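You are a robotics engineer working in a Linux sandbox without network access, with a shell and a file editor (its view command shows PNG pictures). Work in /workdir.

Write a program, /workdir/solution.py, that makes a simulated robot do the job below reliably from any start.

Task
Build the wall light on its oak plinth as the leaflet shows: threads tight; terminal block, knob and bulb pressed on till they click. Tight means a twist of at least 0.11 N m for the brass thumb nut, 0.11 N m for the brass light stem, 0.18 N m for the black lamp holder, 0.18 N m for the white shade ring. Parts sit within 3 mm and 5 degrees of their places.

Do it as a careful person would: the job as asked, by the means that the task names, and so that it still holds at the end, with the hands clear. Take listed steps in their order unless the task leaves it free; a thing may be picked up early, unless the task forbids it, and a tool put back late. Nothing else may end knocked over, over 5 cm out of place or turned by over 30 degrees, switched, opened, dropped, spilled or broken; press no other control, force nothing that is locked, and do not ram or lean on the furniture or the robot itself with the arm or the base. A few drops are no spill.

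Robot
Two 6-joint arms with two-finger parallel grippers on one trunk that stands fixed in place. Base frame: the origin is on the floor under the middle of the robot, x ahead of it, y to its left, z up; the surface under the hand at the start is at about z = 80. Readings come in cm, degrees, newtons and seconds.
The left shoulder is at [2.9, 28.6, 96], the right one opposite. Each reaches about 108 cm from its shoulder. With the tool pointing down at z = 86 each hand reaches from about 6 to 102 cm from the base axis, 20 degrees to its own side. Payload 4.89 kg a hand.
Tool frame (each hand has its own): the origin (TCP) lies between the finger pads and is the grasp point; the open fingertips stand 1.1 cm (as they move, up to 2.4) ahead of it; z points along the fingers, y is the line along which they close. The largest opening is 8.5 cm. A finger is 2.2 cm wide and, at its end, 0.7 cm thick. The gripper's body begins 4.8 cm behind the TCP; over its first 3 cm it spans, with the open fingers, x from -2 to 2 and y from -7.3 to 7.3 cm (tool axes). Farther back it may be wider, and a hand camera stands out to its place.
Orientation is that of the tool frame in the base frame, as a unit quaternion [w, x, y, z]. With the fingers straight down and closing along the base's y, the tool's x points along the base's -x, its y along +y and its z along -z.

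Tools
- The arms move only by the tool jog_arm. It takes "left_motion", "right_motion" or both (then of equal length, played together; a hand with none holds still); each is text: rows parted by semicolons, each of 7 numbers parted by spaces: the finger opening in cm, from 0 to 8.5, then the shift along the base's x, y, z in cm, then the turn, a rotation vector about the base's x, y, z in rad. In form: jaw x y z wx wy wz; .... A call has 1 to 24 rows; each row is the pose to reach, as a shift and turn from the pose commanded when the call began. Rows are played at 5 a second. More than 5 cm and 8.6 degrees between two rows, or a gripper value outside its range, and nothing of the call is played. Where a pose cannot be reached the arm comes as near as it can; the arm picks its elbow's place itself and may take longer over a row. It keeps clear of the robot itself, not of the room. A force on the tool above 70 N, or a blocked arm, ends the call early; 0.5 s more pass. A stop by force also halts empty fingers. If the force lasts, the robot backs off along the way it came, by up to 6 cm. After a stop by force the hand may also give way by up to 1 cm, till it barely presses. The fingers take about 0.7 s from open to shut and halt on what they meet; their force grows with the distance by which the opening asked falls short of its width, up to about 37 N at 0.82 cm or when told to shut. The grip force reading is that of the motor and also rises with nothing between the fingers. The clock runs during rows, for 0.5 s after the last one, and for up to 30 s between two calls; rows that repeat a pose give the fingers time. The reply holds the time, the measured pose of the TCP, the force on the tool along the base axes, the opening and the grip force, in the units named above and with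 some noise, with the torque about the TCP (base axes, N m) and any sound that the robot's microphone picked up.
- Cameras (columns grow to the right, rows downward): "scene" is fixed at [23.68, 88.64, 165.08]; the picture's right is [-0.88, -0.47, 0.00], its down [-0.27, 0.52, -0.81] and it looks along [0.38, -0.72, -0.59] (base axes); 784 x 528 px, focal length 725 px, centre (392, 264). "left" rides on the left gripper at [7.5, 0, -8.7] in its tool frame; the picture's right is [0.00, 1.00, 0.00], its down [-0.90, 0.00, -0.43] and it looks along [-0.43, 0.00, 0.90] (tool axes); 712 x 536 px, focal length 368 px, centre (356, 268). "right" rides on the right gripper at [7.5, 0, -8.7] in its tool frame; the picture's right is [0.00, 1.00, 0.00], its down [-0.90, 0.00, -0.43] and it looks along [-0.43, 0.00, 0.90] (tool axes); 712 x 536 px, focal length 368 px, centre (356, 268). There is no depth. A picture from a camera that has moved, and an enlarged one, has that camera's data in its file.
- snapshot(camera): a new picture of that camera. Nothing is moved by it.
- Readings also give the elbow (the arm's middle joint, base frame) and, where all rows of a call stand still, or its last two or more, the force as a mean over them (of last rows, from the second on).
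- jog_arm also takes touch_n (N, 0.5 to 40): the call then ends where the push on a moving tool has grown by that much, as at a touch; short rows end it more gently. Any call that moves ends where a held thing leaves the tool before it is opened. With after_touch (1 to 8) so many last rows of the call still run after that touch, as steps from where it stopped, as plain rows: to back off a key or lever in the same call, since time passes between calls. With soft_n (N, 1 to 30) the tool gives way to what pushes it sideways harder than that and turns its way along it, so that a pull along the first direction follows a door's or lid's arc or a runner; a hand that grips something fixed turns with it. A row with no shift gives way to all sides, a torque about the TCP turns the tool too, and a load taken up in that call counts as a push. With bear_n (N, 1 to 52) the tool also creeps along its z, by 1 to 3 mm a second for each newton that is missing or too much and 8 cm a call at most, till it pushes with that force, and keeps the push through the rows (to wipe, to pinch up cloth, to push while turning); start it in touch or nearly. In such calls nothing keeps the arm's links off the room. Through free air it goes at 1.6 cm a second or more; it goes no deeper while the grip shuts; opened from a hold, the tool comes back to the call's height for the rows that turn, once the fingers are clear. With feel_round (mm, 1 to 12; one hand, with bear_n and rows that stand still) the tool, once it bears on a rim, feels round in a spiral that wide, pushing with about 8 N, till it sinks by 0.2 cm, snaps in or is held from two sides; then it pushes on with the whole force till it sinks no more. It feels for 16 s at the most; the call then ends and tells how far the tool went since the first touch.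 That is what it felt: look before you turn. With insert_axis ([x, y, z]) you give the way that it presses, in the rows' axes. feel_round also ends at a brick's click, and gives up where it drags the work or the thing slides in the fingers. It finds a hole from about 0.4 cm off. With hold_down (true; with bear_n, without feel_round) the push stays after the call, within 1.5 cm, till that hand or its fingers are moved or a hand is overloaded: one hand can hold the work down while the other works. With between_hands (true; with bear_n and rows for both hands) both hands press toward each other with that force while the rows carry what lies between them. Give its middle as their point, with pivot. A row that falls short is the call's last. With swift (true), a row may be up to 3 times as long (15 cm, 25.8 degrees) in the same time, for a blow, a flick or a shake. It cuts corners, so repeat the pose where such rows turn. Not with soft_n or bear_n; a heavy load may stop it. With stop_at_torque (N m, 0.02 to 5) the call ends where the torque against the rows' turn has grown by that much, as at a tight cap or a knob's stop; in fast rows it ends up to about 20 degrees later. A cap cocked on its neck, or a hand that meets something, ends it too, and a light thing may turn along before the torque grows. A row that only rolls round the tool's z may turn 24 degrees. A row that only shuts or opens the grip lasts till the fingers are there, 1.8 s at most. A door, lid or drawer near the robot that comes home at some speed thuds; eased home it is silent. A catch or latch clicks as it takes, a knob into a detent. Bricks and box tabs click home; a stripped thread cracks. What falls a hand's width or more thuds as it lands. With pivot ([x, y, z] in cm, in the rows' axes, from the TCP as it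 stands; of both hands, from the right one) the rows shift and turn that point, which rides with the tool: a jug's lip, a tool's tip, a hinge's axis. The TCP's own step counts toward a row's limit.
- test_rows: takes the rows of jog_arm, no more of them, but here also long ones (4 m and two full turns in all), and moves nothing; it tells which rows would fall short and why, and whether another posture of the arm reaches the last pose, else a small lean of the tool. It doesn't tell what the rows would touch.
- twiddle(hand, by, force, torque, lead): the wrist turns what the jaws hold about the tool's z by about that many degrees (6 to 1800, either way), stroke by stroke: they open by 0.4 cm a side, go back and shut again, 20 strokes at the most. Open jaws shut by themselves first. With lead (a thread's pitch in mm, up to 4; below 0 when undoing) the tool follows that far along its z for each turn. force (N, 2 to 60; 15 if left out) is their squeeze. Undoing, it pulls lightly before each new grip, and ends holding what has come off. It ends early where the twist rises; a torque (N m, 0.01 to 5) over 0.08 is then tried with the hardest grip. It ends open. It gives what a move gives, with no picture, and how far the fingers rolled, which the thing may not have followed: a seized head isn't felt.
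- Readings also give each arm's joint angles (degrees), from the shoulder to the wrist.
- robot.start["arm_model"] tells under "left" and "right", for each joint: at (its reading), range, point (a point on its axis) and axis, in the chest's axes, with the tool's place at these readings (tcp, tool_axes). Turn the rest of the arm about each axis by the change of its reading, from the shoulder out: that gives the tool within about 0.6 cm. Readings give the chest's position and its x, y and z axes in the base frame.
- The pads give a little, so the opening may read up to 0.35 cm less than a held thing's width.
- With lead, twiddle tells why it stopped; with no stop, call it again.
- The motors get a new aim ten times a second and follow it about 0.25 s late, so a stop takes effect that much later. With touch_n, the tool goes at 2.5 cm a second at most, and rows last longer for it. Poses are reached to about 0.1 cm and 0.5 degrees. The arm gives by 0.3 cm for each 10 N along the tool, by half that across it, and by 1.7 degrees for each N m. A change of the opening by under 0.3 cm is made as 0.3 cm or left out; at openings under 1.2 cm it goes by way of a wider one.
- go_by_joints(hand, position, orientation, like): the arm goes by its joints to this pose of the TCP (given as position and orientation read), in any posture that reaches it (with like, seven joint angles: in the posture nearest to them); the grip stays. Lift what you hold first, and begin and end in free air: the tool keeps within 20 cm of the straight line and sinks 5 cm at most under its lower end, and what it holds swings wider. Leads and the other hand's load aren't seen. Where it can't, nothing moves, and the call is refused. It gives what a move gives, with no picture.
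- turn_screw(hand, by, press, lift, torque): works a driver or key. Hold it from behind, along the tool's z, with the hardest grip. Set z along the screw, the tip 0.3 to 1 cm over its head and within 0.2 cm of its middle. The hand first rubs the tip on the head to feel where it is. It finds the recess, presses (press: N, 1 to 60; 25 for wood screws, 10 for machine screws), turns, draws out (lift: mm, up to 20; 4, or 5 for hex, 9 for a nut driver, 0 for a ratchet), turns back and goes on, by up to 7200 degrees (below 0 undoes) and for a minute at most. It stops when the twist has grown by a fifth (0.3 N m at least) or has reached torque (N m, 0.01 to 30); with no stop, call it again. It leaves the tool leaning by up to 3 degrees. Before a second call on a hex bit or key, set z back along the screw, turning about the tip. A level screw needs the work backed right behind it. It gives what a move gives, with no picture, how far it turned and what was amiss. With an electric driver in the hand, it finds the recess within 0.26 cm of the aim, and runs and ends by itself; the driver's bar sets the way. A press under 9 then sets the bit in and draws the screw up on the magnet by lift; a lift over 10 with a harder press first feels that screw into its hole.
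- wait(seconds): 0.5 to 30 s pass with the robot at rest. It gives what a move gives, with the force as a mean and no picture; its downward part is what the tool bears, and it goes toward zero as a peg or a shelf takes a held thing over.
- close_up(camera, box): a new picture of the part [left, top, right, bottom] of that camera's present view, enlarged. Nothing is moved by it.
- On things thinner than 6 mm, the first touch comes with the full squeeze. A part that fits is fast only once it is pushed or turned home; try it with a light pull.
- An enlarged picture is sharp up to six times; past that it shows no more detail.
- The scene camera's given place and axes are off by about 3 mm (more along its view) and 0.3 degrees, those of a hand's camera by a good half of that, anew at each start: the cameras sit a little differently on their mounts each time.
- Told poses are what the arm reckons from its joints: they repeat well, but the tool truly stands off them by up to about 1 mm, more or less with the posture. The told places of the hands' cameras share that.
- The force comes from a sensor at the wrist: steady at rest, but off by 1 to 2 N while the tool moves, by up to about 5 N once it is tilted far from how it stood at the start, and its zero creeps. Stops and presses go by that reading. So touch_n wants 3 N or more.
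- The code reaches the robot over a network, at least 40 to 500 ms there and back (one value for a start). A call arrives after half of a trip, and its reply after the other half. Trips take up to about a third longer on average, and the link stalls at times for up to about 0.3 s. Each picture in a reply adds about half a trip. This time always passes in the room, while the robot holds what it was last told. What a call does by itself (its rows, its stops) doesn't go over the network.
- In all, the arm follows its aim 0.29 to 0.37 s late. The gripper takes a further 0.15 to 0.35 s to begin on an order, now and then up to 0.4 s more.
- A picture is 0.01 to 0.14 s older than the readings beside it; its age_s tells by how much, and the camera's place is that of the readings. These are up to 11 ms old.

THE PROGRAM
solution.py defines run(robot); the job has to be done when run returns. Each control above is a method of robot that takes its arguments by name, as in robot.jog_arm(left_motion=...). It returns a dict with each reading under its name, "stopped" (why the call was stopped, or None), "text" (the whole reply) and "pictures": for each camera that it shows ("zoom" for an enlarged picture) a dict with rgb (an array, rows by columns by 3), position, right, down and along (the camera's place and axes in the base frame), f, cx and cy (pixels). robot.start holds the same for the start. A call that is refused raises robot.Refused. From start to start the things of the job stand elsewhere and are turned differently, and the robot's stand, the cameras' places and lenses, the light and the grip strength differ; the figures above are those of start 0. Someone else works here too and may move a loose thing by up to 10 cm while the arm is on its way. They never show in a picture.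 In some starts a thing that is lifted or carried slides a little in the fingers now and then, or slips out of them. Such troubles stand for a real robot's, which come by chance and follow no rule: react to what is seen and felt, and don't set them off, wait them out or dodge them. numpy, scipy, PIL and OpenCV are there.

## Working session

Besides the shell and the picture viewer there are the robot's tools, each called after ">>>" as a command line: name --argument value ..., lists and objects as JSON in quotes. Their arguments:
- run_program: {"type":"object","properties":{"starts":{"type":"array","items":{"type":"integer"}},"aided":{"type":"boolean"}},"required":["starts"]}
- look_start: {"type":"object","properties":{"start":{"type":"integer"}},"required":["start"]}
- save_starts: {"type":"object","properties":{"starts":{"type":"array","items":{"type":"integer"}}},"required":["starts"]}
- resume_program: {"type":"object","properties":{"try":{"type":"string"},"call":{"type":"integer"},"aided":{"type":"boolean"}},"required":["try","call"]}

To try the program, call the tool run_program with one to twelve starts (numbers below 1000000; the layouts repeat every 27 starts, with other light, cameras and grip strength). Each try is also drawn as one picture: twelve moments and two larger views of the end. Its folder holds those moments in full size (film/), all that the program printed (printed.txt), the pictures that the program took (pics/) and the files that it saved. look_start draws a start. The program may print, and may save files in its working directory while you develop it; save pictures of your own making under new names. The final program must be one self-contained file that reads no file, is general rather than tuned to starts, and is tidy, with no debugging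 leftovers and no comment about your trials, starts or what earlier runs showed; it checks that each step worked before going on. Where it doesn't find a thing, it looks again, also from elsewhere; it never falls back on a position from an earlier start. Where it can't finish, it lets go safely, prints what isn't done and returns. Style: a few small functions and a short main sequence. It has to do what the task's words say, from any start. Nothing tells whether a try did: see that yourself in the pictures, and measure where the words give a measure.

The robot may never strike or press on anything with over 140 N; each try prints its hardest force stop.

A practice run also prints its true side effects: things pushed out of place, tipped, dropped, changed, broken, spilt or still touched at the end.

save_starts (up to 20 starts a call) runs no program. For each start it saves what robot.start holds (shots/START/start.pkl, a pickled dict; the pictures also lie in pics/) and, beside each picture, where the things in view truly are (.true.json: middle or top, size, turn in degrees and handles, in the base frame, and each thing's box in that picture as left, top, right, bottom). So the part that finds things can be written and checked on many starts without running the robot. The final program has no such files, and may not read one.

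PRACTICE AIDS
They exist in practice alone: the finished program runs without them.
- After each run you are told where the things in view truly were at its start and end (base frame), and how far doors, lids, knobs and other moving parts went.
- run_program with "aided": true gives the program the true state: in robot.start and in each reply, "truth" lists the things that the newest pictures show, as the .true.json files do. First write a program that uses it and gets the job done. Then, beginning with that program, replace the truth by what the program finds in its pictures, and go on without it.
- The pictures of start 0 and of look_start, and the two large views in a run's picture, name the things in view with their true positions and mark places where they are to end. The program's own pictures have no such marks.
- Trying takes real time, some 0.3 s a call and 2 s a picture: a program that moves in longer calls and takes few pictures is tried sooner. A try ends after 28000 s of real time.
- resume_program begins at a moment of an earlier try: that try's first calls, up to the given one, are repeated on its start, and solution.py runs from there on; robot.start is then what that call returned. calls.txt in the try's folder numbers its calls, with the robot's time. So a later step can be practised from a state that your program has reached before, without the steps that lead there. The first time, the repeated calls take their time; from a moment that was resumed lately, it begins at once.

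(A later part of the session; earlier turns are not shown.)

```bash
cd /workdir; sed -n 420,880p solution.py
```

```text
def line_up_holes(views, frame):
    """The rose's pose, turned so that its two holes lie on small dark spots."""
    frames = [frame @ turn(Z, spin) for spin in range(180)]
    holes, darkness = np.array([carry(option, [PLACES["nut1"], PLACES["nut2"]]) for option in frames]), 0
    for view in views:
        pixels, depth = view.project(holes)
        size = 0.32 * view.f / depth.mean()
        darkness += (view.sample(pixels, 1.5 * size) - view.sample(pixels, 0.4 * size))[..., 0] * view.shows(holes)
    return frames[np.tanh(darkness).sum(1).argmax()]


def settle(views, name, match):
    """Refines the pose of a part that stands upright on the table or the board; others just get their spin tidied."""
    shape, frame = SHAPES[name], line_up_holes(views, match.pose) if name == "rose" else match.pose
    level = pose(carry(frame, shape.middle)) @ turn(Z, heading(frame[:3, 0])) @ pose(-shape.middle)
    cap_hidden = name == "bulb" and level[2, 3] > TABLE - 0.4
    if angle(frame[:3, 2], Z) < 5 or cap_hidden:
        drop = min((floor - level[2, 3] for floor in (TABLE, TABLE + BOARD_TOP)), key=abs)
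        rests = abs(drop) < 0.3
        upright = fit(views, shape, shifted(level, rests * drop * Z), freedom((0.2, 0.2, 0.02 if rests else 0.2), (0, 0, 3 * (name in KEYED))), 0.25)
        if upright.score > 0.8 * match.score or cap_hidden:
            return upright.pose
    return frame if name in KEYED else frame @ turn(Z, heading(frame[2]))


# ---------------------------------------------------------------- the hands

OPEN, ROLL = 8.5, 160
DOWN = np.diag([-1.0, 1.0, -1.0, 1.0])
MOUNT = pose((7.5, 0, -8.7), np.column_stack([Y, unit(np.array([-0.903, 0, -0.43])), unit(np.array([-0.43, 0, 0.903]))]))


def fingertip(gap):
    """How far the fingertips stand ahead of the TCP."""
    return np.interp(gap, [0, 2.5, 4, 5.5, 7, 8.5], [2.42, 2.4, 2.26, 2.0, 1.63, 1.1])


def pad_marks(gap):
    """The edges of the finger pads that a hand's own camera sees."""
    tip, ends = fingertip(gap), []
    for side in (-1, 1):
        face, inner, outer, rear, front = *(side * (gap / 2 + d) for d in (0, 0.115, 0.64)), tip - 3.75, tip - 0.37
        ends += [[(1.1, y, rear), (1.1, y, front)] for y in (inner, outer)]
        ends += [[(1.1, inner, z), (1.1, outer, z)] for z in (rear, front)]
        ends += [[(-1.1, face, rear + 0.6), (-1.1, face, front)], [(-0.7, face, tip), (0.7, face, tip)]]
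    return Shape(Marks(np.add(ends, (0.07, 0, -0.02))))


@functools.lru_cache(None)
def finger_screen(gap):
    """What the fingers and their links hide, a little enlarged."""
    tip = fingertip(gap)
    return Shape(Box((4.6, 8, 4), (0, 0, -8.7)), *[box for side in (-1, 1) for box in (
        Box((2.3, 0.9, 3.9), (0, side * (gap / 2 + 0.4), tip - 3.85)),
        Box((1.8, 1.5, 3.2), (0, side * (gap / 2 + 0.8), tip - 4.0)),
        Box((4.0, 4.5, 6.0), (0, side * (gap / 2 + 2.2), tip - 9.7)))])


@functools.lru_cache(None)
def gripper_balls(gap):
    """Balls (x, y, z, radius) that fill the gripper and its camera."""
    tip, face = fingertip(gap), gap / 2
    finger = [(x, face + y, tip, 0) for x in (-1.1, 0, 1.1) for y in (0, 0.75)]
    finger += [(x, face + 0.4, tip - back, 0.4) for x in (-0.75, 0, 0.75) for back in (0.4, 1.1, 1.8)]
    finger += [(x, face + 0.8, tip - 2.7, 0.8) for x in (-0.4, 0.4)]
    finger += [(0, face + 1.4, tip - 4.2, 1.4), (0, face + 1.3, tip - 6, 2), (0, 4.8, -7.5, 2.1)]
    body = [(0, 0, -9.5, 3.9), (0, 0, -13, 3.9), (0, 0, -17, 4.4), (0, 0, -21, 5.2), (7, 0, -10.5, 2.8), (4.5, 0, -11.5, 2)]
    return np.vstack([finger, np.multiply(finger, [1, -1, 1, 1]), body])


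class Hand:
    """One arm: its readings, kinematics, moves and camera.

    While it has a part, held is that part's label and grasp tells how; clicked is the last part heard to click home.
    """

    def __init__(self, robot, side):
        self.robot, self.side, self.sign = robot, side, 1 if side == "left" else -1
        self.shoulder, self.mount, self.whole = np.array([6, 42 * self.sign, 96]), MOUNT, robot.start["pictures"][side]
        self.rest = pose((38, 50 * self.sign, 114)) @ DOWN
        self.jaw, self.held, self.grasp, self.clicked = OPEN, None, None, None
        self.read(robot.start)

    def read(self, reply, aim=None):
        w, *xyz = reply[self.side + "_orientation"]
        self.pose = pose(reply[self.side + "_position"], Rotation.from_quat([*xyz, w]).as_matrix())
        self.gap, self.twist = reply[self.side + "_finger_gap"], reply[self.side + "_moment"][2]
        self.aim = aim if aim is not None and np.less(apart(self.pose, aim), (0.1, 0.5)).all() else self.pose

    def part(self):
        """The pose of the held part."""
        return self.pose @ inv(self.grasp.hold)

    def empty(self):
        """Whether the fingers have shut on nothing."""
        return self.gap < self.grasp.width / 3

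    def joints(self, tool):
        """The wrist's middle, the far end of its link, the forearm's end, and the direction of the link."""
        wrist = carry(tool, -24.2 * Z)
        x, y, _ = wrist - self.shoulder
        way = np.arctan2(y, x) + self.sign * np.arcsin(13.4 / max(np.hypot(x, y), 13.4))
        side = np.array([-np.sin(way), np.cos(way), 0])
        link = unit(np.cross(tool[:3, 2], side))
        return wrist, wrist - 10 * link, wrist - 10 * link + 13.4 * self.sign * side, link

    def slack(self, tool):
        """The reach that the arm has to spare at a tool pose."""
        return 81.7 - np.linalg.norm(self.joints(tool)[2] - self.shoulder)

    def roll(self, tool):
        link = self.joints(tool)[3]
        return np.degrees(np.arctan2(link @ tool[:3, 1], -link @ tool[:3, 0]))

    def fold(self, tool):
        """How far the tool is bent sideways toward the forearm."""
        _, link_end, forearm, _ = self.joints(tool)
        return 90 - angle(tool[:3, 2], forearm - link_end)

    def reaches(self, *tools):
        return all(self.slack(tool) > 0.4 and abs(self.roll(tool)) < ROLL + 6 and -80 < self.fold(tool) < 50 for tool in tools)

    def leaned(self, tool):
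        """The pose, leaned outward just enough to come within reach."""
        axis = unit(np.cross(tool[:3, 3] - self.shoulder, Z))
        options = (turned(tool, tool[:3, 3], axis, lean) for lean in range(0, 40, 2))
        return next((option for option in options if self.slack(option) > 0.4), tool)

    def effort(self, tool):
        """A mild preference for poses near the present one."""
        rolls = self.roll(self.aim), self.roll(tool)
        swing = angle(self.aim[:3, 2], tool[:3, 2])
        return (abs(rolls[1] - rolls[0]) + abs(rolls[1]) / 3 + swing) / 100 + apart(self.aim, tool)[0] / 50

    def balls(self, tool, gap):
        """The middles and radii of balls that fill the gripper and the end of the arm."""
        gripper, (wrist, link_end, forearm, _) = gripper_balls(round(gap, 1)), self.joints(tool)
        arm = [wrist, (wrist + link_end) / 2, link_end, (link_end + forearm) / 2, forearm, forearm + 10 * unit(self.shoulder - forearm)]
        return np.vstack([carry(tool, gripper[:, :3]), arm]), np.r_[gripper[:, 3], [6.0] * len(arm)]

    def line(self, start, goal, step=4.5):
        """Poses along the straight way, with the wrist rolling within its range."""
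        rolls = self.roll(start), self.roll(goal)
        first, last = (p @ turn(Z, -roll) for p, roll in zip((start, goal), rolls))
        swing = Rotation.from_matrix(last[:3, :3] @ first[:3, :3].T).as_rotvec()
        shift, roll = goal[:3, 3] - start[:3, 3], rolls[1] - rolls[0]
        spin = max(np.linalg.norm(np.degrees(swing) + roll * p[:3, 2]) for p in (start, goal))
        count = int(np.ceil(max(np.linalg.norm(shift) / step, spin / 8, 1)))
        return [pose(start[:3, 3] + t * shift, Rotation.from_rotvec(t * swing).as_matrix() @ first[:3, :3]) @ turn(Z, rolls[0] + t * roll)
                for t in np.arange(1, count + 1) / count]

    def motion(self, poses, jaw):
        """The poses as rows, with turns that run on past a half turn."""
        rows, last = [], np.zeros(3)
        for tool in poses:
            spin = Rotation.from_matrix(tool[:3, :3] @ self.aim[:3, :3].T).as_rotvec()
            last = spin - 2 * np.pi * unit(spin) * (np.linalg.norm(spin - last) > np.pi)
            rows.append(" ".join(f"{value:.4f}" for value in (jaw, *(tool[:3, 3] - self.aim[:3, 3]), *last)))
        return {self.side + "_motion": "; ".join(rows)}

    def can_play(self, poses, jaw):
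        """Whether the arm gets through the poses in its present posture."""
        sample = poses[::-1 - len(poses) // 25][::-1]
        with contextlib.suppress(self.robot.Refused):
            return "fall short" not in self.robot.test_rows(**self.motion(sample, min(jaw, OPEN)))["text"]
        return False

    def play(self, poses, jaw=None, **options):
        """Runs through the poses; tells whether it got to the end without a stop."""
        self.jaw = self.jaw if jaw is None else min(jaw, OPEN)
        for first in range(0, len(poses), 24):
            batch = poses[first:first + 24]
            try:
                reply = self.robot.jog_arm(**self.motion(batch, self.jaw), **options)
            except self.robot.Refused as refusal:
                raise Mishap(f"a move was refused ({refusal})") from refusal
            self.read(reply, None if reply["stopped"] else batch[-1])
            if "snap" in reply["text"]:
                self.clicked = self.held
            if self.held and self.empty():
                raise Mishap("it slipped out of the fingers")
            if reply["stopped"]:
                return False
        return True

    def move(self, goal, jaw=None, step=4.5, settle=2, **options):
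        return self.play(self.line(self.aim, goal, step) + [goal] * settle, jaw, **options)

    def grip(self, jaw):
        self.play([self.aim], jaw)

    def view(self, picture, tool=None):
        tool = self.pose if tool is None else tool
        centre = picture["cx"] - 0.5, picture["cy"] - 0.5
        return View(picture["rgb"], tool @ self.mount, picture["f"], centre, [(finger_screen(round(self.gap, 1)), tool)])

    def snapshot(self):
        return self.view(self.robot.snapshot(camera=self.side)["pictures"][self.side])

    def close_up(self, points):
        """An enlarged picture that shows the points."""
        size = np.array(self.whole["rgb"].shape[1::-1])
        pixels = np.clip(self.view(self.whole).project(points)[0], 0, size)
        half = size / 2 * np.clip((np.ptp(pixels, axis=0) / size).max(), 1 / 6, 1)
        middle = np.clip((pixels.min(0) + pixels.max(0)) / 2, half, size - half)
        box = np.round([*(middle - half), *(middle + half)]).astype(int).tolist()
        return self.view(self.robot.close_up(camera=self.side, box=box)["pictures"]["zoom"])

    def calibrate(self):
        """Finds the camera's place on its mount from where it sees the finger pads."""
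        marks = pad_marks(self.gap)
        view = self.close_up(carry(self.pose, corners(marks, 0.6)))
        view.screens = []
        match = fit([view], marks, self.pose, freedom(0.3, 0), 0.6, 0.06)
        if match.score > 0.35:
            self.mount = inv(match.pose) @ self.pose @ self.mount


# ---------------------------------------------------------------- reading wide pictures

CELL = 0.25
GROUND = np.stack(np.meshgrid(np.arange(32, 104, CELL), np.arange(-64, 64, CELL), [TABLE + 1.8], indexing="ij"), -1)[:, :, 0]

# How each thing stands out from its surroundings: its colours (brightness, redness, yellowness), radius, hole and length.
Patch = namedtuple("Patch", "colours radius hole length", defaults=(0, 0))
BRASS, BLACK, WHITE = [(-0.6, 0.1, 0.6), (0, 0.3, 0.7)], [(-0.5, -0.05, -0.08)], [(0.25, 0, -0.03)]
PATCHES = dict(plinth=Patch([(0, 0.3, 0.45)], 8.5), rose=Patch(BRASS, 5.5), shade=Patch([(-0.5, -0.6, 0)], 7), cup=Patch(BRASS, 2.2),
               stem=Patch(BRASS, 0.9, length=4.4), holder=Patch(BLACK, 1.9), bulb=Patch(WHITE, 2.2), ring=Patch(WHITE, 2.1, hole=1.5),
               knob=Patch(BLACK, 1.4), block=Patch([(0.2, 0.5, 0.5), (0.4, 0.05, 0.05)], 0.9, length=1.2), nut=Patch(BRASS, 0.9))


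def contrast_filters(patch):
    """Filters that set a patch against its rim, one for each way that it may point."""
    x, y = np.mgrid[-48:49, -48:49] * CELL
    for t in np.arange(12 if patch.length else 1) * np.pi / 12:
        distance = np.hypot(np.maximum(abs(x * np.cos(t) + y * np.sin(t)) - patch.length / 2, 0), y * np.cos(t) - x * np.sin(t))
        inner = (distance >= patch.hole) & (distance <= patch.radius)
        outer = ~inner & (distance < 1.3 * patch.radius + 0.6)
        yield inner / inner.sum() - outer / outer.sum()


def spots(views, name):
    """Places where a patch of the thing's colour and size stands out, with how clearly, the clearest first."""
    patch, total, weights = PATCHES[name], 0, 0.2
    colours, width = np.array(patch.colours), 2 * patch.radius + patch.length / 2
    for view in views:
        seen = ndimage.binary_erosion(view.shows(GROUND[::4, ::4]), border_value=1)
        weight = np.kron(seen, np.ones((4, 4))) * unit(view.eye - GROUND)[..., 2] ** 6
        flat = np.clip((view.sample(view.project(GROUND)[0], 0.8) - [4.3, 0, 0]) * 80 + 128, 0, 255).astype(np.uint8)
        contrast = (flat.astype(np.float32) - cv2.medianBlur(flat, int(min(2.5 * width, 30) / CELL) | 1)) / 80
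        along = contrast @ unit(colours).T
        aside = np.sqrt(np.maximum((contrast ** 2).sum(2, keepdims=True) - along ** 2, 0))
        likeness = np.maximum((along - 0.7 * aside) / np.linalg.norm(colours, axis=1), 0).max(2)
        total, weights = total + weight * np.tanh(likeness), weights + weight
    clarity = np.max([cv2.filter2D(total / weights, -1, kernel) for kernel in contrast_filters(patch)], 0)
    peaks = (clarity == ndimage.maximum_filter(clarity, int(width / CELL))) & (clarity > 0.1)
    return sorted(zip(GROUND[peaks], clarity[peaks]), key=lambda spot: -spot[1])


def rough_match(views, name, place):
    """The thing's pose at a spot, from the nearest wide views."""
    around = place + 2 * np.array([X, -X, Y, -Y])
    views = sorted(views, key=lambda view: np.linalg.norm(view.eye - place) - 10 * view.shows(around).sum())[:4]
    tilts = dict(plinth=[0], rose=[0], shade=[0], bulb=[0, 70], stem=[0, 90], holder=[0, 90], block=[0, 25, 90]).get(name, [0, 20])
    span = 1.4 + SHAPES[name].size / 15
    return identify(views, name, place + 0.15 * SHAPES[name].high[2] * Z, span, tilts, rivals=2, finest=0.25, wobble=0.08)


def raised_points(left, right, known):
    """Points that stand above the table, from two pictures taken a sideways step apart; sight lines to known points are left out."""
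    lens, pad = np.array([[left.f, 0, left.centre[0]], [0, left.f, left.centre[1]], [0, 0, 1]]), 176
    aligned = cv2.warpPerspective(right.rgb, lens @ (inv(left.camera) @ right.camera)[:3, :3] @ inv(lens), left.rgb.shape[1::-1])
    pair = [np.pad((255 * (rgb / 255) ** 0.6).astype(np.uint8), ((0, 0), (pad, 0), (0, 0))) for rgb in (left.rgb, aligned)]
    matcher = cv2.StereoSGBM_create(16, pad - 16, 5, 400, 2400, 1, 31, 12, 150, 1, cv2.STEREO_SGBM_MODE_SGBM_3WAY)
    shift = matcher.compute(*pair)[:, pad:] / 16
    texture = abs(cv2.Sobel(cv2.GaussianBlur(pair[0][:, pad:], (0, 0), 1.2), cv2.CV_32F, 1, 0)).max(2)
    v, u = np.nonzero((shift > 16) & (texture > 10))
    depth = left.f * np.linalg.norm(right.eye - left.eye) / shift[v, u]
    points = carry(left.camera, np.column_stack([u, v, np.ones(len(u))]) @ inv(lens).T * depth[:, None])
    low = abs(points[:, 2] - TABLE) < 1.5
    points = points[points[:, 2] > np.median(np.r_[points[low, 2], TABLE]) + 1.5]
    for view in left, right:
        points = points[cKDTree(view.project(known)[0]).query(view.project(points)[0], distance_upper_bound=9)[0] > 8]
        for a, b in SIGNS:
            points = points[view.shows(points + 0.6 * (a * view.camera[:3, 0] + b * view.camera[:3, 1]))]
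    return points


def solid_points(points):
    """One point for each half centimetre of the larger clusters; stray points are left out."""
    cells = np.floor(points - points.min(0)).astype(int)
    counts = np.zeros(cells.max(0) + 1, int)
    np.add.at(counts, tuple(cells.T), 1)
    clusters = ndimage.label(counts > 3, np.ones((3, 3, 3)))[0]
    cluster = clusters[tuple(cells.T)]
    points = points[(cluster > 0) & (np.bincount(clusters.ravel())[cluster] > 45)]
    return points[np.unique(np.round(points * 2), axis=0, return_index=True)[1]]


# ---------------------------------------------------------------- the bench, and moving over it

HIT = 1000


class Bench:
    """What is known of the work: the lamp's frame, the parts built and loose, and points on everything else.

    It also keeps the places where a part was sought in vain, the tool poses in which a grip was tried,
    and whether the lamp is lost, so that it has to be looked for.
    """

    def __init__(self, robot):
        self.hands = [Hand(robot, "left"), Hand(robot, "right")]
        self.lamp, self.built, self.loose, self.clutter = None, [], {}, np.zeros((0, 3))
        self.misses, self.grips, self.lost = [], [], True

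    def set_lamp(self, frame):
        self.lamp = shifted(frame, (TABLE + PLINTH_TOP - frame[2, 3]) * Z)

    def place(self, label):
        return self.lamp @ pose(PLACES[label])

    def miss(self, label, why):
        """Notes that the part could not be had where it seemed to be."""
        self.misses.append((kind(label), carry(self.loose[label], SHAPES[kind(label)].middle)))
        return Mishap(why)

    def on_place(self, label, frame):
        """Whether a part at this pose has gone on its place, if not yet all the way."""
        part, (x, y, height) = PARTS[kind(label)], (inv(self.place(label)) @ frame)[:3, 3]
        return np.hypot(x, y) < 0.8 and -1 < height < part.rest + 0.4 * (part.entry - part.rest)

    def caught(self, label, frame):
        """Whether a thread or a catch may hold a part at this pose, so that it must not be lifted."""
        return (PARTS[kind(label)].pitch or PARTS[kind(label)].clicks) and self.on_place(label, frame)

    def things(self, *but):
        fixed = [] if self.lamp is None else ["board", "stands", "plinth", "bracket", "shaft", *self.built]
        frames = {label: self.place(label) for label in fixed} | self.loose
        return [(SHAPES[kind(label)], frame) for label, frame in frames.items() if label not in but]

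    def obstacles(self, *but):
        return cKDTree(np.vstack([self.clutter] + [carry(frame, shape.skin) for shape, frame in self.things(*but)]), balanced_tree=False)


def crowding(obstacles, hand, tool, gap, loaded=False, fingers=1.5):
    """How hemmed in the hand is at a pose: 0 in the open, over HIT where it would hit something."""
    middles, radii = hand.balls(tool, gap)
    if loaded:
        skin = SHAPES[kind(hand.held)].skin
        skin = carry(tool @ inv(hand.grasp.hold), skin[::len(skin) // 100])
        middles, radii = np.vstack([middles, skin]), np.r_[radii, np.full(len(skin), 0.2)]
    clear = obstacles.query(middles, eps=0.03, distance_upper_bound=9)[0] - radii
    free, near_miss = np.minimum(clear, middles[:, 2] - radii - TABLE), clear[radii > 2.5].min() < 0.9
    tight = np.maximum(1 - free / np.where(radii < 1, fingers, 2.5), 0)
    return 3 * tight.max() ** 2 + (tight ** 2).sum() / 10 + 15 * near_miss + HIT * (free.min() < 0.02)


def travel(bench, hand, goal, jaw=None):
    """Takes the hand to the goal by a way that is clear, for the fingers as they are and as they will be, and not needlessly high."""
    obstacles, gaps = bench.obstacles(), {round(hand.gap, 1), round(jaw or hand.gap, 1)}

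    def cost(*points):
        way = [tool for a, b in zip(points, points[1:]) for tool in hand.line(a, b, 2)]
        return sum(0.2 + max(crowding(obstacles, hand, tool, gap, hand.held) for gap in gaps) + max(0, TABLE + 9 - tool[2, 3]) / 20 for tool in way[:-1])

    def way_up(tool, height):
        starts = [tool], [tool, shifted(tool, -12 * X)], [tool, hand.leaned(tool @ pose(-12 * Z))]
        ways = [[*start, hand.leaned(shifted(start[-1], max(height - start[-1][2, 3], 0) * Z))] for start in starts]
        return ways[0] if cost(*ways[0]) < 20 else min(ways, key=lambda way: cost(*way))

    ways = [[hand.aim, goal]]
    for rise in 0, 2, 5, 9, 14, 20, 28:
        height = max(hand.aim[2, 3], goal[2, 3]) + rise
        out, back = way_up(hand.aim, height), way_up(goal, height)[::-1]
        ways += [out + back] + [out + [pose((55, 20 * hand.sign, height)) @ DOWN] + back] * (rise in (9, 20))
    for best, way in sorted(((cost(*way), way) for way in ways), key=lambda option: option[0]):
        poses = [tool for a, b in zip(way, way[1:]) if not np.allclose(a, b) for tool in hand.line(a, b) + [b]] + [goal]
        if hand.can_play(poses, jaw or hand.jaw):
            if hand.play(poses, jaw, **(dict(touch_n=5) if best > HIT else {})):
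                return
            raise Mishap("the arm was stopped on its way")
    raise Mishap("the arm has no way there")


def take_turn(bench, hand):
    """Sends the other hand to its rest."""
    for other in bench.hands:
        if other is not hand and apart(other.pose, other.rest)[0] > 3:
            travel(bench, other, other.rest, OPEN)


# ---------------------------------------------------------------- looking

STATIONS = (62, 34, 0, -28), (54, 22, 140, 25), (78, 12, 140, 25), (78, 42, 140, 25)  # the camera's x and y, the tool's yaw and tilt


def note_part(bench, label, views, least):
    """Notes the likeliest place of a loose part in wide views; tells whether one was at least that likely."""
    name, best = kind(label), least
    others = [carry(frame, shape.skin)[:, :2] for shape, frame in bench.things(label, "board", "stands" * (name == "bulb"))]
    taken, found = cKDTree(np.vstack(others)), None
    for place, clarity in spots(views, name):
        clarity *= 0.4 ** sum(missed == name and np.linalg.norm((at - place)[:2]) < 2.5 for missed, at in bench.misses)
        clarity /= 1 + (np.linalg.norm(place - bench.lamp[:3, 3]) / 50) ** 8
        if 0.6 * clarity > best and taken.query(place[:2])[0] > 0.4 and place[0] < bench.lamp[0, 3] + 15:
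            match = rough_match(views, name, place)
            if clarity * match.score > best and carry(match.pose, SHAPES[name].skin)[:, 2].min() < TABLE + 2:
                best, found = clarity * match.score, match.pose
    if found is not None:
        bench.loose[label] = found
    return found is not None


def note_lamp(bench, views):
    """Notes where the plinth stands; one that was seen before is still near there, with its dimmer on the same side."""
    places, middle = [place for place, _ in spots(views, "plinth")[:3]], SHAPES["plinth"].middle
    if bench.lamp is not None:
        places = [place for place in [*places, carry(bench.lamp, middle)] if np.linalg.norm(place - bench.lamp[:3, 3]) < 15]
    match = max((rough_match(views, "plinth", place) for place in places), key=merit, default=None)
    if match is not None and match.score > 0.2:
        reverse = bench.lamp is not None and angle(match.pose[:3, 0], bench.lamp[:3, 0]) > 90
        bench.set_lamp(turned(match.pose, carry(match.pose, middle), Z, 180 * reverse))
    if bench.lamp is None:
        raise Mishap("the plinth is not in sight")
    bench.lost = False


def note_scene(bench, views):
    """Notes the lamp, the loose parts and the clutter from pairs of wide views."""
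    if bench.lost:
        note_lamp(bench, views)
    bench.loose = {}
    for name, label in itertools.product(PATCHES, STEPS):
        if kind(label) == name and label not in bench.built:
            note_part(bench, label, views, 0.01 if label == STEPS[len(bench.built)] else 0.05)
    known = np.vstack([carry(frame, shape.skin) for shape, frame in bench.things("board")])
    points = np.vstack([raised_points(*pair, known) for pair in zip(views[::2], views[1::2])])
    off_board = (abs(carry(inv(bench.lamp), points) - SHAPES["board"].middle)[:, :2] > [32, 15]).any(1)
    unseen = np.mgrid[18:19, -70:70:2, -3:32:2].reshape(3, -1).T + bench.lamp[:3, 3]
    bench.clutter = np.vstack([solid_points(points[off_board]), unseen])


def survey(bench):
    """Photographs the whole bench from above with both hands, from other places after a miss."""
    views, other = [], len(bench.misses) % 3
    for hand in bench.hands:
        take_turn(bench, hand)
        for (x, y, yaw, tilt), side in itertools.product(STATIONS, (-3, 3)):
            camera = pose((x - 2 * other, (y + 4 * other) * hand.sign, TABLE + 48)) @ turn(Z, yaw * hand.sign) @ turn(Y, tilt) @ DOWN
            travel(bench, hand, camera @ pose((-7.5, side, 8.7)), OPEN)
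            views.append(hand.snapshot())
    note_scene(bench, views)


def nearest_hand(bench, point):
    return max(bench.hands, key=lambda hand: hand.slack(pose(point) @ DOWN))


def viewpoints(bench, hand, label, middle, radius):
```

```bash
cd /workdir; sed -n 880,1320p solution.py
```

```text
def viewpoints(bench, hand, label, middle, radius):
    """Two tool poses, a sideways step apart, from which a ball of this radius is well seen."""
    obstacles, screens, options = bench.obstacles(label), bench.things(label, "board", "bracket", "shaft"), []
    marks = middle + 0.6 * radius * np.array([X, -X, Y, -Y, 0 * Z])
    turn_round = 130 * sum(missed == kind(label) for missed, _ in bench.misses)
    for yaw, tilt, extra in itertools.product(range(0, 360, 30), (0, 20, 45), (0, 5)):
        distance = radius + 3.5 + extra
        tool = pose(middle) @ turn(Z, yaw) @ turn(Y, tilt) @ DOWN @ pose((0.4 * distance - 4, 0, -distance))
        pair = [hand.leaned(tool @ pose((0, side, 0))) for side in (-2.7, 2.7)]
        if hand.reaches(*pair):
            wish = 1 - np.cos(np.radians(yaw - turn_round))
            options.append((hand.effort(tool) / 2 + wish + tilt / 20 + extra / 4, pair))
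    best, choice = 100, None
    for cost, pair in sorted(options, key=lambda option: option[0]):
        if cost < best:
            cost += sum(crowding(obstacles, hand, tool, OPEN) + 8 * (1 - hand.view(hand.whole, tool).behind(screens).shows(marks).mean()) for tool in pair)
            best, choice = min((best, choice), (cost, pair), key=lambda option: option[0])
    if choice is None:
        raise Mishap("there is no room to look at it")
    return choice


def examine(bench, hand, label, last=False):
    """Measures a loose part's pose from close by, and once more if it lay off the middle of the pictures."""
    name, shape = kind(label), SHAPES[kind(label)]
    middle, views = carry(bench.loose[label], shape.middle), []
    radius = np.linalg.norm(shape.skin - shape.middle, axis=1).max()
    take_turn(bench, hand)
    for tool in viewpoints(bench, hand, label, middle, radius):
        travel(bench, hand, tool, OPEN)
        outline = middle + (radius + 1.3) * np.array([X, -X, Y, -Y]) @ (hand.pose @ hand.mount)[:3, :3].T
        views.append(hand.close_up(outline).behind(bench.things(label, "board")))
    tilts = dict(rose=[0, 12], shade=[0, 12], block=[0, 17, 34, 90, 180], bulb=[0, 55, 67, 80]).get(name, range(0, 181, 15))
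    match = identify(views, name, middle, 1.5 if name == "stem" else 1.1, tilts, greed=1 if name == "bulb" else 0.4)
    if match.score < (0.5 if name == "nut" else 0.4):
        raise bench.miss(label, "it is not where it was seen")
    bench.loose[label] = settle(views, name, match)
    if np.linalg.norm(carry(match.pose, shape.middle) - middle) > 1.5 and not last:
        examine(bench, hand, label, last=True)


def find_again(bench, label):
    """Looks for a part at its place if it was left there, else around where it was last, and failing that all over the bench."""
    if label in bench.loose and not bench.lost:
        if bench.on_place(label, bench.loose[label]):
            with contextlib.suppress(Mishap):
                return examine(bench, nearest_hand(bench, bench.loose[label][:3, 3]), label)
        middle = np.r_[bench.loose[label][:2, 3], TABLE + 2]
        hand, views = nearest_hand(bench, middle), []
        take_turn(bench, hand)
        for tool in viewpoints(bench, hand, label, middle, 20):
            travel(bench, hand, tool, OPEN)
            views.append(hand.snapshot().behind(bench.things(label, "board")))
        if note_part(bench, label, views, 0.06):
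            return
    survey(bench)
    if label not in bench.loose:
        raise Mishap("it is not in sight")


# ---------------------------------------------------------------- gripping and setting down

# hold: the tool's pose in the part's frame; incline: the tool's tilt against the part's axis, positive with the camera up.
Grasp = namedtuple("Grasp", "hold width incline shallow")
SQUARE, SIDEWAYS = (0, -10, 10, -20, 20), (-25, 30, 45, 62, 70, 80, 90, 100, 115, 135, -45, -72, -90, -115, -135)
ENDWISE = "stem", "nut", "knob"


def grasps(name, incline):
    """The grasps of a part at one incline, from all round its axis."""
    part = PARTS[name]
    places = [(part.tips + 1.1 * np.sin(np.radians(abs(incline))), 0)]
    if incline in SIDEWAYS:
        places = itertools.product(part.sides, (part.depth, part.depth - 0.3))
    for (height, depth), spin in itertools.product(places, range(0, 360, 90 if name == "block" else 15)):
        width = 3.0 if name == "block" and spin % 180 else part.width
        tips = turn(Z, spin) @ pose(height * Z)
        if name == "shade":
            tips = tips @ pose(7 * Y) @ turn(X, -RIM_FLARE) @ turn(Z, 180 * (spin % 30 > 0))
        if name in ENDWISE and abs(incline) == 90 and height == part.sides[1]:
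            tips, width = turn(Z, spin) @ pose(SHAPES[name].middle) @ turn(X, 90), SHAPES[name].high[2]
        yield Grasp(tips @ turn(Y, incline) @ DOWN @ pose((depth - fingertip(width)) * Z), width, incline, incline in SIDEWAYS and depth < part.depth)


def way_back(name, grasp):
    """The step along the tool that takes the fingertips clear of the part."""
    skin = carry(inv(grasp.hold), SHAPES[name].skin)
    return pose((skin[:, 2].min() - fingertip(grasp.width) - 1.5) * Z)


def hover_height(label):
    base = PARTS[kind(label)].base
    return PLACES[base][2] + SHAPES[base].high[2] + 1 - PLACES[label][2]


def seat_turns(bench, hand, label, grasp):
    """The turns about its axis in which the hand can bring a part down on its place."""
    place = bench.place(label)
    return [turn(Z, spin) for spin in range(0, 360, 180 if kind(label) in KEYED else 15)
            if hand.reaches(*[shifted(place, up * Z) @ turn(Z, spin) @ grasp.hold for up in (0, hover_height(label))])]


def fitters(bench, label):
    """The hands, each with an incline, that can fit a part: square on if any can, else leaning."""
    name = kind(label)
    able = [[(hand, incline) for hand in bench.hands if seat_turns(bench, hand, label, next(grasps(name, incline)))]
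            for incline in ((0, -10, -25) if name == "bulb" else (0, -10))]
    return sum(able, []) if name == "bulb" else able[0] or able[1]


def free_places(bench, hand, obstacles):
    """The three most open places on the bare table in front of the board."""
    places = [bench.lamp[:3, 3] * [1, 0.5, 0] + [x, y, TABLE] for x in (-23, -29) for y in range(-24, 25, 6)]
    return sorted(places, key=lambda place: abs(place[1] - hand.aim[1, 3] / 4) / 20 - min(obstacles.query(place)[0], 9))[:3]


def landing(bench, hand, name, grasp, obstacles):
    """The tool pose that stands a part up on a free place, or failing that lays it there with its top toward the robot."""
    up, shape, back = unit(grasp.hold[:3, 2] * [-1, -1, 0]), SHAPES[name], way_back(name, grasp)
    lying = pose(axes=[-Z, np.cross(Z, up), up]) @ pose(-shape.middle)
    for attitude, spins in [(pose(), range(0, 360, 30))] + [(lying, range(-45, 46, 15))] * (grasp.incline in SIDEWAYS):
        attitude = shifted(attitude, -carry(attitude, shape.skin)[:, 2].min() * Z)
        tools = [pose(place) @ turn(Z, spin) @ attitude @ grasp.hold for place in free_places(bench, hand, obstacles) for spin in spins]
        options = [(hand.effort(tool) + sum(crowding(obstacles, hand, at, grasp.width + 1.6, fingers=0.5) for at in (tool, tool @ back)), tool)
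                   for tool in tools if hand.reaches(tool)]
        cost, tool = min(options, key=lambda option: option[0], default=(HIT, None))
        if cost < 13:
            return tool
    return None


def best_grasp(bench, label):
    """The best way to take a loose part: the hand, the grasp, the opening, and whether it serves to fit the part."""
    name, frame, obstacles, fitting = kind(label), bench.loose[label], bench.obstacles(label), fitters(bench, label)
    options, best, choice = [], 60, None
    for incline in SQUARE + SIDEWAYS:
        for grasp, hand in itertools.product(grasps(name, incline), bench.hands):
            tool = frame @ grasp.hold
            if tool[2, 2] < -0.2 and hand.reaches(tool):
                direct = (hand, incline) in fitting and grasp.width == PARTS[name].width
                cost = hand.effort(tool) + angle(tool[:3, 2], -Z) / 30 + min(abs(incline), 70) / 15 + 7 * (not direct)
                again = sum(abs(tool[:3, 1] @ other[:3, 1]) > 0.9 and apart(tool, other)[0] < 3 for other in bench.grips)
                options.append((cost + 2 * grasp.shallow + 6 * again, hand, grasp, direct))
    for cost, hand, grasp, direct in sorted(options, key=lambda option: option[0]):
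        tool, back = frame @ grasp.hold, way_back(name, grasp)
        if cost < best and hand.reaches(tool @ back) and crowding(obstacles, hand, tool, grasp.width) < HIT:
            cost, opening = min((cost + 1 / margin + crowding(obstacles, hand, tool, grasp.width + margin, fingers=0.8)
                                 + crowding(obstacles, hand, tool @ back, grasp.width + margin) / 2, grasp.width + margin) for margin in (1.6, 0.8))
            if cost < best and not direct:
                down = landing(bench, hand, name, grasp, obstacles)
                cost += 100 if down is None else angle((down @ inv(grasp.hold))[:3, 2], Z) / 9
            if cost < best:
                best, choice = cost, (hand, grasp, opening, direct)
    if choice is None:
        raise bench.miss(label, "there is no room to grip it")
    return choice


def picker(bench, label):
    """The hand that will likely fetch a part: one that reaches it, and if possible can fit it."""
    fitting, above = [hand for hand, _ in fitters(bench, label)], pose(bench.loose[label][:3, 3] + 6 * Z) @ DOWN
    return min(bench.hands, key=lambda hand: 3 * max(0, 1 - hand.slack(above)) - hand.slack(above) / 50 + 8 * (hand not in fitting))


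def pick(bench, label):
    """Takes up a loose part; returns the hand, and whether the part can be fitted as it is held."""
    hand, grasp, opening, direct = best_grasp(bench, label)
    tool, back = bench.loose[label] @ grasp.hold, way_back(kind(label), grasp)
    take_turn(bench, hand)
    travel(bench, hand, tool @ back, opening)
    bench.grips.append(tool)
    if hand.move(tool, step=0.5, settle=1, touch_n=6):
        hand.grasp = grasp
        hand.grip(0)
        if abs(hand.gap + 0.1 - grasp.width) < 0.3 and not hand.empty():
            hand.held = label
            if bench.caught(label, bench.loose.pop(label)):
                return hand, True
            hand.move(hand.leaned(shifted(tool @ back, (1 + tool[2, 2]) * Z)), step=1.5)
            return hand, direct
        hand.grip(opening)
    hand.move(tool @ back, step=2)
    raise bench.miss(label, "the fingers did not find it")


def check_hold(hand, view):
    """Corrects the grasp from a picture of the part between the fingers."""
    name, shape = kind(hand.held), SHAPES[kind(hand.held)]
    lever = carry(hand.part(), shape.middle) - carry(hand.pose, 1.5 * Z)
    steady, slid = (fit([view], shape, hand.part(), freedom(shift, swing, hand.pose[:3, :3], lever), reach, 0.06)
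                    for shift, swing, reach in (((0.08, 0.02, 0.06), (0.3, 1, 0.7), 0.25), ((0.5, 0.04, 0.5), (5 if name == "shade" else 1, 12, 3), 0.8)))
    match = slid if slid.score > 1.15 * steady.score else steady
    if match.score < 0.25:
        raise Mishap("it sits askew in the fingers")
    hand.grasp = hand.grasp._replace(hold=inv(match.pose) @ hand.pose)


def look_at_held(hand):
    return hand.close_up(carry(hand.part(), corners(SHAPES[kind(hand.held)], 0.8)))


def let_go(bench, hand):
    """Opens the fingers and draws them straight back."""
    label, hand.held = hand.held, None
    bench.loose[label] = hand.part()
    hand.grip(hand.grasp.width + 1)
    hand.move(hand.leaned(hand.aim @ way_back(kind(label), hand.grasp)), step=1.5)


def set_down(bench, hand):
    """Puts the held part on the bare table."""
    tool = landing(bench, hand, kind(hand.held), hand.grasp, bench.obstacles())
    if tool is None:
        raise Mishap("there is no room to set it down")
    frame = tool @ inv(hand.grasp.hold)
    travel(bench, hand, shifted(tool, 2 * Z))
    with contextlib.suppress(Mishap):
        check_hold(hand, look_at_held(hand))
    hand.move(shifted(frame @ hand.grasp.hold, 0.8 * Z), step=0.5, touch_n=4)
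    hand.move(shifted(frame @ hand.grasp.hold, -0.8 * Z), step=0.15, settle=0, touch_n=3)
    let_go(bench, hand)


def fetch(bench, label):
    """Gets a part into a hand that can fit it, standing it up or handing it over on the table if need be."""
    for _ in range(5):
        examine(bench, picker(bench, label), label)
        hand, direct = pick(bench, label)
        if direct:
            return hand
        set_down(bench, hand)
    raise Mishap("it does not stay standing")


# ---------------------------------------------------------------- fitting parts to the lamp


def height_over(bench, hand):
    return hand.part()[2, 3] - bench.place(hand.held)[2, 3]


def aim_at_place(bench, hand):
    """Looks at the part's place and at the part in the fingers; returns the tool pose that joins them."""
    label, obstacles = hand.held, bench.obstacles()
    base = PARTS[kind(label)].base
    shape, screens = SHAPES[base], bench.things(base, "board", "plinth")

    def seated(spin):
        return bench.place(label) @ spin @ hand.grasp.hold

    def hidden(tool):
        view = hand.view(hand.whole, tool).behind(screens + [(SHAPES[kind(label)], tool @ inv(hand.grasp.hold))])
        points = view.edges(shape, bench.place(base))[0]
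        return 1 - view.shows(points[points[:, 2] > points[:, 2].max() - 4]).mean()

    spin = min(seat_turns(bench, hand, label, hand.grasp), default=None,
               key=lambda spin: hand.effort(seated(spin)) + crowding(obstacles, hand, seated(spin), hand.gap + 1) - min(hand.slack(seated(spin)), 3) / 3)
    if spin is None:
        raise Mishap("its place is out of reach as it is held")
    hover = shifted(seated(spin), hover_height(label) * Z)
    asides = [hand.leaned(shifted(hover @ pose((-x, y, 0)), 2 * Z)) for x in (4.5, 8) for y in (0, -5, 5, -10, 10)]
    travel(bench, hand, min(asides, key=lambda tool: 10 * hidden(tool) + apart(tool, hover)[0] / 4 + crowding(obstacles, hand, tool, hand.gap, True)))
    first = hand.close_up(carry(bench.place(base), corners(shape, 0.5))).behind(screens + [(SHAPES[kind(label)], hand.part())])
    travel(bench, hand, hover)
    second = look_at_held(hand)
    check_hold(hand, second)
    views = [first, second.behind(screens + [(SHAPES[kind(label)], hand.part())])]
    match = fit(views, shape, bench.place(base), freedom((0.3, 0.3, 0.07), (0, 0, 1 * (base in KEYED))), 0.6, 0.08)
    if match.score < 0.25:
        bench.lost = True
        raise Mishap("its place is not where it was")
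    bench.set_lamp(match.pose @ inv(pose(PLACES[base])))
    return seated(spin)


def bear_down(hand, force, **options):
    """Pushes down with a force; tells whether the tool sank."""
    before = hand.pose[2, 3]
    hand.play([hand.aim] * 5, bear_n=force, insert_axis=[0, 0, -1], **options)
    return hand.pose[2, 3] < before - 0.06


def lower(bench, hand, goal):
    """Lets the part down by touch, and feels round for its place if it comes to rest too high."""
    part, hover = PARTS[kind(hand.held)], hover_height(hand.held)
    hand.aim = hand.pose
    hand.move(shifted(goal, hover * Z))
    heights = np.r_[np.arange(hover, part.entry + 0.3, -0.5), np.arange(part.entry + 0.2, part.rest - 0.5, -0.2)]
    hand.play([shifted(goal, height * Z) for height in heights], touch_n=3)
    for _ in range(4):
        if not bear_down(hand, 4) or height_over(bench, hand) < part.rest + 0.1:
            break
    if not bench.on_place(hand.held, hand.part()):
        bear_down(hand, 8, feel_round=3)


def press(hand):
    """Pushes the part home; tells whether it clicked."""
    for force in (20, 24, 28, 32):
        if hand.clicked != hand.held:
            bear_down(hand, force)
    return hand.clicked == hand.held


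def seat(bench, hand):
    """Puts the held part on its place, and clicks it home if it is of that kind."""
    for _ in range(3):
        if not bench.on_place(hand.held, hand.part()):
            lower(bench, hand, aim_at_place(bench, hand))
        if bench.on_place(hand.held, hand.part()) and (not PARTS[kind(hand.held)].clicks or press(hand)):
            return
        hand.move(shifted(hand.aim, (hover_height(hand.held) - height_over(bench, hand)) * Z), step=1)
    raise Mishap("it does not go on its place")


def wind(hand, degrees, pitch, **options):
    """Turns the tool clockwise about the part's axis, sinking by the pitch for each turn."""
    square = angle(hand.aim[:3, 2], -Z) < 2
    steps = np.ones(int(abs(degrees) / (23 if square else 8)) + 3)
    steps[[0, -1]], steps[[1, -2]] = 0.35, 0.7
    axis, about = hand.aim[:3, 2] if square else -Z, hand.part()[:3, 3]
    return hand.play([shifted(turned(hand.aim, about, axis, a), -pitch * a / 360 * Z) for a in np.cumsum(steps) / steps.sum() * degrees], **options)


def stroke_range(hand, frame, grasp):
    """The first tool pose of the longest clockwise stroke about a part's axis, and the stroke's length."""
    zero = hand.roll(frame @ grasp.hold)
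    tools = [frame @ turn(Z, zero - roll) @ grasp.hold for roll in range(-ROLL, ROLL + 1, 5)]
    stroke = max((list(run) for free, run in itertools.groupby(tools, lambda tool: hand.slack(tool) > 0.3) if free), key=len)
    return stroke[0], 5 * (len(stroke) - 1)


def regrip(bench, hand):
    """Opens, goes back round the part and shuts again; returns the stroke now open and the twist read while free."""
    label, name = hand.held, kind(hand.held)
    grasp = next(grasps(name, hand.grasp.incline))
    start, stroke = stroke_range(hand, shifted(bench.place(label), PARTS[name].pitch * Z), grasp)
    hand.held = None
    hand.grip(grasp.width + 0.8)
    wind(hand, hand.roll(start) - hand.roll(hand.aim), 0)
    hand.move(start)
    hand.held, hand.grasp, idle = label, grasp, hand.twist
    hand.grip(0)
    return stroke, idle


def tighten(bench, hand):
    """Creeps on while reading the twist; tells whether it rose well past what is asked."""
    need, twists = PARTS[kind(hand.held)].torque, []
    stroke, idle = regrip(bench, hand)
    for _ in range(min(stroke // 5, 24)):
        wind(hand, 5, 0)
        twists.append(hand.twist - idle)
        if twists[-1] > 1.75 * need or sum(twist > 1.15 * need for twist in twists) > 6:
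            return True
        if len(twists) > 8 and max(twists[-3:]) < 0.05:
            break
    return False


def screw(bench, hand):
    """Runs the part down its thread, stroke by stroke, and tightens it."""
    part, done = PARTS[kind(hand.held)], 0
    start, stroke = stroke_range(hand, bench.place(hand.held), hand.grasp)
    stroke -= hand.roll(hand.aim) - hand.roll(start)
    while done < 360 * (part.rest / part.pitch + 4):
        if stroke > 10 and not wind(hand, stroke, part.pitch, stop_at_torque=0.75 * part.torque) and tighten(bench, hand):
            return
        done += max(stroke, 10)
        stroke = regrip(bench, hand)[0]
    raise Mishap("it does not come tight")


def verify(bench, hand, label):
    """Checks by sight that the part sits at its place, with a second look from elsewhere if in doubt."""
    shape, place = SHAPES[kind(label)], bench.place(label)

    def sits(frame):
        return apart(frame, place)[0] < 0.45 and abs(frame[2, 3] - place[2, 3]) < 0.3 and angle(frame[:3, 2], Z) < 5

    view = hand.close_up(carry(place, corners(shape, 0.6))).behind(bench.things(label, "board", "plinth", "bracket", "shaft", "holder", "stem"))
    match = fit([view], shape, place, freedom((0.07, 0.07, 0.3), (2, 2, 2 * (label in KEYED))), 0.5)
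    if match.score < 0.25 or not sits(match.pose):
        examine(bench, hand, label)
        if not sits(bench.loose[label]):
            raise Mishap("it does not sit right")


# ---------------------------------------------------------------- the job


def install(bench, label):
    hand = fetch(bench, label)
    seat(bench, hand)
    if PARTS[kind(label)].pitch:
        screw(bench, hand)
    let_go(bench, hand)
    verify(bench, hand, label)
    del bench.loose[label]
    bench.built.append(label)
    bench.grips = []


def free_hands(bench):
    """Leaves both hands empty after a mishap."""
    for hand in bench.hands:
        if hand.held and not hand.empty() and not bench.on_place(hand.held, hand.part()):
            try:
                set_down(bench, hand)
            except Mishap:
                if hand.held and not hand.empty():
                    hand.move(shifted(hand.aim, (TABLE - hand.aim[2, 3]) * Z), step=0.5, settle=0, touch_n=3)
        if hand.held:
            let_go(bench, hand)


def complete(bench, label):
    """Does one step, starting it afresh after each mishap; tells whether it is done."""
    for attempt in range(12):
        try:
            if attempt or label not in bench.loose:
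                free_hands(bench)
                find_again(bench, label)
            install(bench, label)
            return True
        except Mishap as mishap:
            print(f"{label}: {mishap}")
    return False


def run(robot):
    bench = Bench(robot)
    for hand in bench.hands:
        hand.calibrate()
    done = all(complete(bench, label) for label in STEPS)
    with contextlib.suppress(Mishap):
        free_hands(bench)
        take_turn(bench, None)
    print("The wall light is built." if done else "Not done: " + ", ".join(label for label in STEPS if label not in bench.built))
```

```bash
cd /workdir; grep -r "slipped\|askew" runs/*/printed.txt | head -60; ls runs | wc -l; cat dev/tail.py | head -120
```

```text
runs/014_start1/printed.txt:shade: it slipped out of the fingers
runs/014_start1/printed.txt:shade: it slipped out of the fingers
runs/014_start1/printed.txt:shade: it slipped out of the fingers
runs/014_start1/printed.txt:shade: it slipped out of the fingers
runs/014_start4/printed.txt:shade: it slipped out of the fingers
runs/014_start4/printed.txt:shade: it slipped out of the fingers
runs/014_start4/printed.txt:shade: it slipped out of the fingers
runs/014_start4/printed.txt:shade: it slipped out of the fingers
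runs/014_start4/printed.txt:shade: it slipped out of the fingers
runs/014_start4/printed.txt:shade: it slipped out of the fingers
runs/016_start176/printed.txt:nut2: it slipped out of the fingers
runs/016_start176/printed.txt:nut2: it slipped out of the fingers
runs/019_start191/printed.txt:rose: it slipped out of the fingers
runs/019_start197/printed.txt:stem: it slipped out of the fingers
runs/019_start211/printed.txt:stem: it slipped out of the fingers
runs/019_start211/printed.txt:shade: it slipped out of the fingers
runs/020_start218/printed.txt:rose: it slipped out of the fingers
runs/020_start234/printed.txt:rose: it slipped out of the fingers
runs/021_start247/printed.txt:rose: it slipped out of the fingers
runs/021_start254/printed.txt:nut2: it slipped out of the fingers
80
# ================================================================ development logging
import pickle, time, traceback, os


class Rec:
    def __init__(s, robot):
        s._r, s.start, s.Refused, s.n, s.clock, s.t0 = robot, robot.start, robot.Refused, 0, 0, time.time()
        s.f = open('log.txt', 'w')

    def __getattr__(s, name):
        f = getattr(s._r, name)

        def call(**k):
            t = time.time(); rep = f(**k); s.n += 1; s.clock = rep.get('clock', s.clock)
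            for side in ('left', 'right'):
                if side + '_motion' in k and name == 'jog_arm':
                    rows = k[side + '_motion'].split(';'); o = {a: b for a, b in k.items() if 'motion' not in a}
                    w, *q = rep[side + '_orientation']; R = Rotation.from_quat([*q, w]).as_matrix()
                    extra = ' '.join(l for l in rep['text'].split('\n') if not any(l.startswith(p) for p in ('clock', 'left_', 'right_', 'chest')))
                    s.f.write('  #%d t%.0f (%.0fs) %s n%d [%s] %s -> p%s tilt%.1f j6 %.0f gap%.2f g%.0f F%s M%s %s %s\n' % (
                        s.n, s.clock, time.time() - t, side[0], len(rows), ' '.join('%.2f' % float(v) for v in rows[-1].split()), o or '', rep[side + '_position'], angle(R[:, 2], -Z),
                        rep[side + '_joint angles'][-1], rep[side + '_finger_gap'], rep[side + '_grasp_force'], rep[side + '_wrist_force'], rep[side + '_moment'], rep['stopped'] or '', extra[:300]))
            if name == 'test_rows' and 'short' in rep['text']: s.f.write('#%d t%.0f r0 TEST %s\n' % (s.n, s.clock, rep['text'][:200].replace('\n', ' ')))
            s.f.flush()
            return rep
        return call


G = dict(rec=None, depth=0, k=0, bench=None)


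def say(*a):
    r = G['rec']; line = '#%d t%.0f r%.0f ' % (r.n, r.clock, time.time() - r.t0) + ' '.join(str(x) for x in a)
    r.f.write(line + '\n'); r.f.flush()


def fmt(T):
    return 'p%s tilt %.1f dir %.0f yaw %.1f' % (T[:3, 3].round(2), angle(T[:3, 2], Z), heading(T[:3, 2]), heading(T[:3, 0]))


def shape_name(shape):
    return next((n for n, s in SHAPES.items() if s is shape), None)


def overlay(v, shape, frames, text, size=420):
    im = (255 * (v.rgb[:, :, ::-1] / 255.) ** .75).astype(np.uint8).copy(); px = []
    for T in frames:
        p = v.edges(shape, T)[0]; px.append(v.project(p[v.shows(p)])[0])
    a = v.project(carry(frames[-1], corners(shape)))[0]
    a = np.clip(a, -100, 800); c = (a.min(0) + a.max(0)) / 2; h = np.ptp(a, axis=0).max() * .6 + 4; s = size / (2 * h); o = c - h
    im = cv2.warpAffine(im, np.array([[s, 0, -o[0] * s], [0, s, -o[1] * s]]), (size, size), flags=cv2.INTER_CUBIC)
    for k, q in enumerate(px):
        for x, y in (q - o) * s:
            cv2.circle(im, (int(round(x * 16)), int(round(y * 16))), 16, (255, 0, 255) if k == len(px) - 1 else (255, 255, 0), -1, cv2.LINE_AA, 4)
    cv2.putText(im, text, (4, 18), 0, .55, (0, 0, 0), 3); cv2.putText(im, text, (4, 18), 0, .55, (0, 255, 255), 1)
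    return im


def pack(v):
    return v.rgb, v.camera, v.f, v.centre, [(shape_name(s) or float(s.solids[1].high[1] * -2 + 0.1), T) for s, T in v.screens]


def dump(tag, views, shape, match, args):
    name = shape_name(shape) or 'pads'; G['k'] += 1; os.makedirs('ov', exist_ok=True)
    stem = 'ov/%03d_%04d_%s_%s' % (G['k'], G['rec'].n, tag, name)
    cv2.imwrite(stem + '.jpg', np.hstack([overlay(v, shape, [match.pose], '%d %s %s %.2f' % (G['rec'].n, tag, name, match.score)) for v in views[:2]]))
    pickle.dump(([pack(v) for v in views], name, args, tuple(match)), open(stem + '.pkl', 'wb'))
    return stem


def wrap_fit(f):
    def g(views, shape, guess, *a, **k):
        m = f(views, shape, guess, *a, **k)
        if not G['depth']:
            import sys
            tag = sys._getframe(1).f_code.co_name
            tag = sys._getframe(2).f_code.co_name if tag.startswith('<') else tag
            dump(tag, views, shape, m, (guess, a, k))
            say('fit', G['k'], tag, shape_name(shape), 'score %.2f len %.1f' % m[1:], fmt(m.pose), 'moved', (m.pose[:3, 3] - guess[:3, 3]).round(2), '%.1f deg' % apart(guess, m.pose)[1])
        return m
    return g


def wrap_identify(f):
    def g(views, name, *a, **k):
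        G['depth'] += 1
        try: m = f(views, name, *a, **k)
        finally: G['depth'] -= 1
        if views[0].f > 400 or not k:
            dump('identify', views, SHAPES[name], m, (a, k)); say('identify', G['k'], name, 'score %.2f len %.1f' % m[1:], fmt(m.pose), 'mid', carry(m.pose, SHAPES[name].middle).round(2))
        return m
    return g


def wrap_log(f):
    def g(*a, **k):
        b = next((x for x in a if isinstance(x, Bench)), None)
        if b is not None: G['bench'] = b
        say('>', f.__name__, *[x.side if isinstance(x, Hand) else x for x in a if isinstance(x, (Hand, str))])
        if f.__name__ == 'complete': save_state(b)
        if f.__name__ == 'note_scene': pickle.dump([pack(v) for v in a[1]], open('survey%d.pkl' % G['rec'].n, 'wb'))
        if f.__name__ == 'note_part' and len(a[2]) == 2: pickle.dump([pack(v) for v in a[2]], open('again%d.pkl' % G['rec'].n, 'wb'))
        try: r = f(*a, **k)
        except Mishap as e:
            say('!', f.__name__, e); raise
        if f.__name__ == 'note_scene':
            say('lamp', fmt(b.lamp), 'clutter', len(b.clutter))
            for l, T in b.loose.items(): say('  ', l, fmt(T), 'mid', carry(T, SHAPES[kind(l)].middle).round(1))
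        if f.__name__ == 'best_grasp': say('grasp', r[0].side, 'incline', r[1].incline, 'width', r[1].width, 'shallow', r[1].shallow, 'open', r[2], 'direct', r[3])
        if f.__name__ == 'examine': say('seen', fmt(b.loose[a[2]]))
        if f.__name__ in ('lower', 'press', 'tighten'):
            h = next(x for x in a if isinstance(x, Hand)); say('<', f.__name__, r, 'height %.2f' % height_over(G['bench'], h), 'off', (inv(G['bench'].place(h.held)) @ h.part())[:2, 3].round(2))
        return r
    return g


def save_state(b):
    pickle.dump((b.lamp, b.built, b.loose, b.clutter, b.misses, [h.mount for h in b.hands]), open('state%04d.pkl' % G['rec'].n, 'wb'))
```

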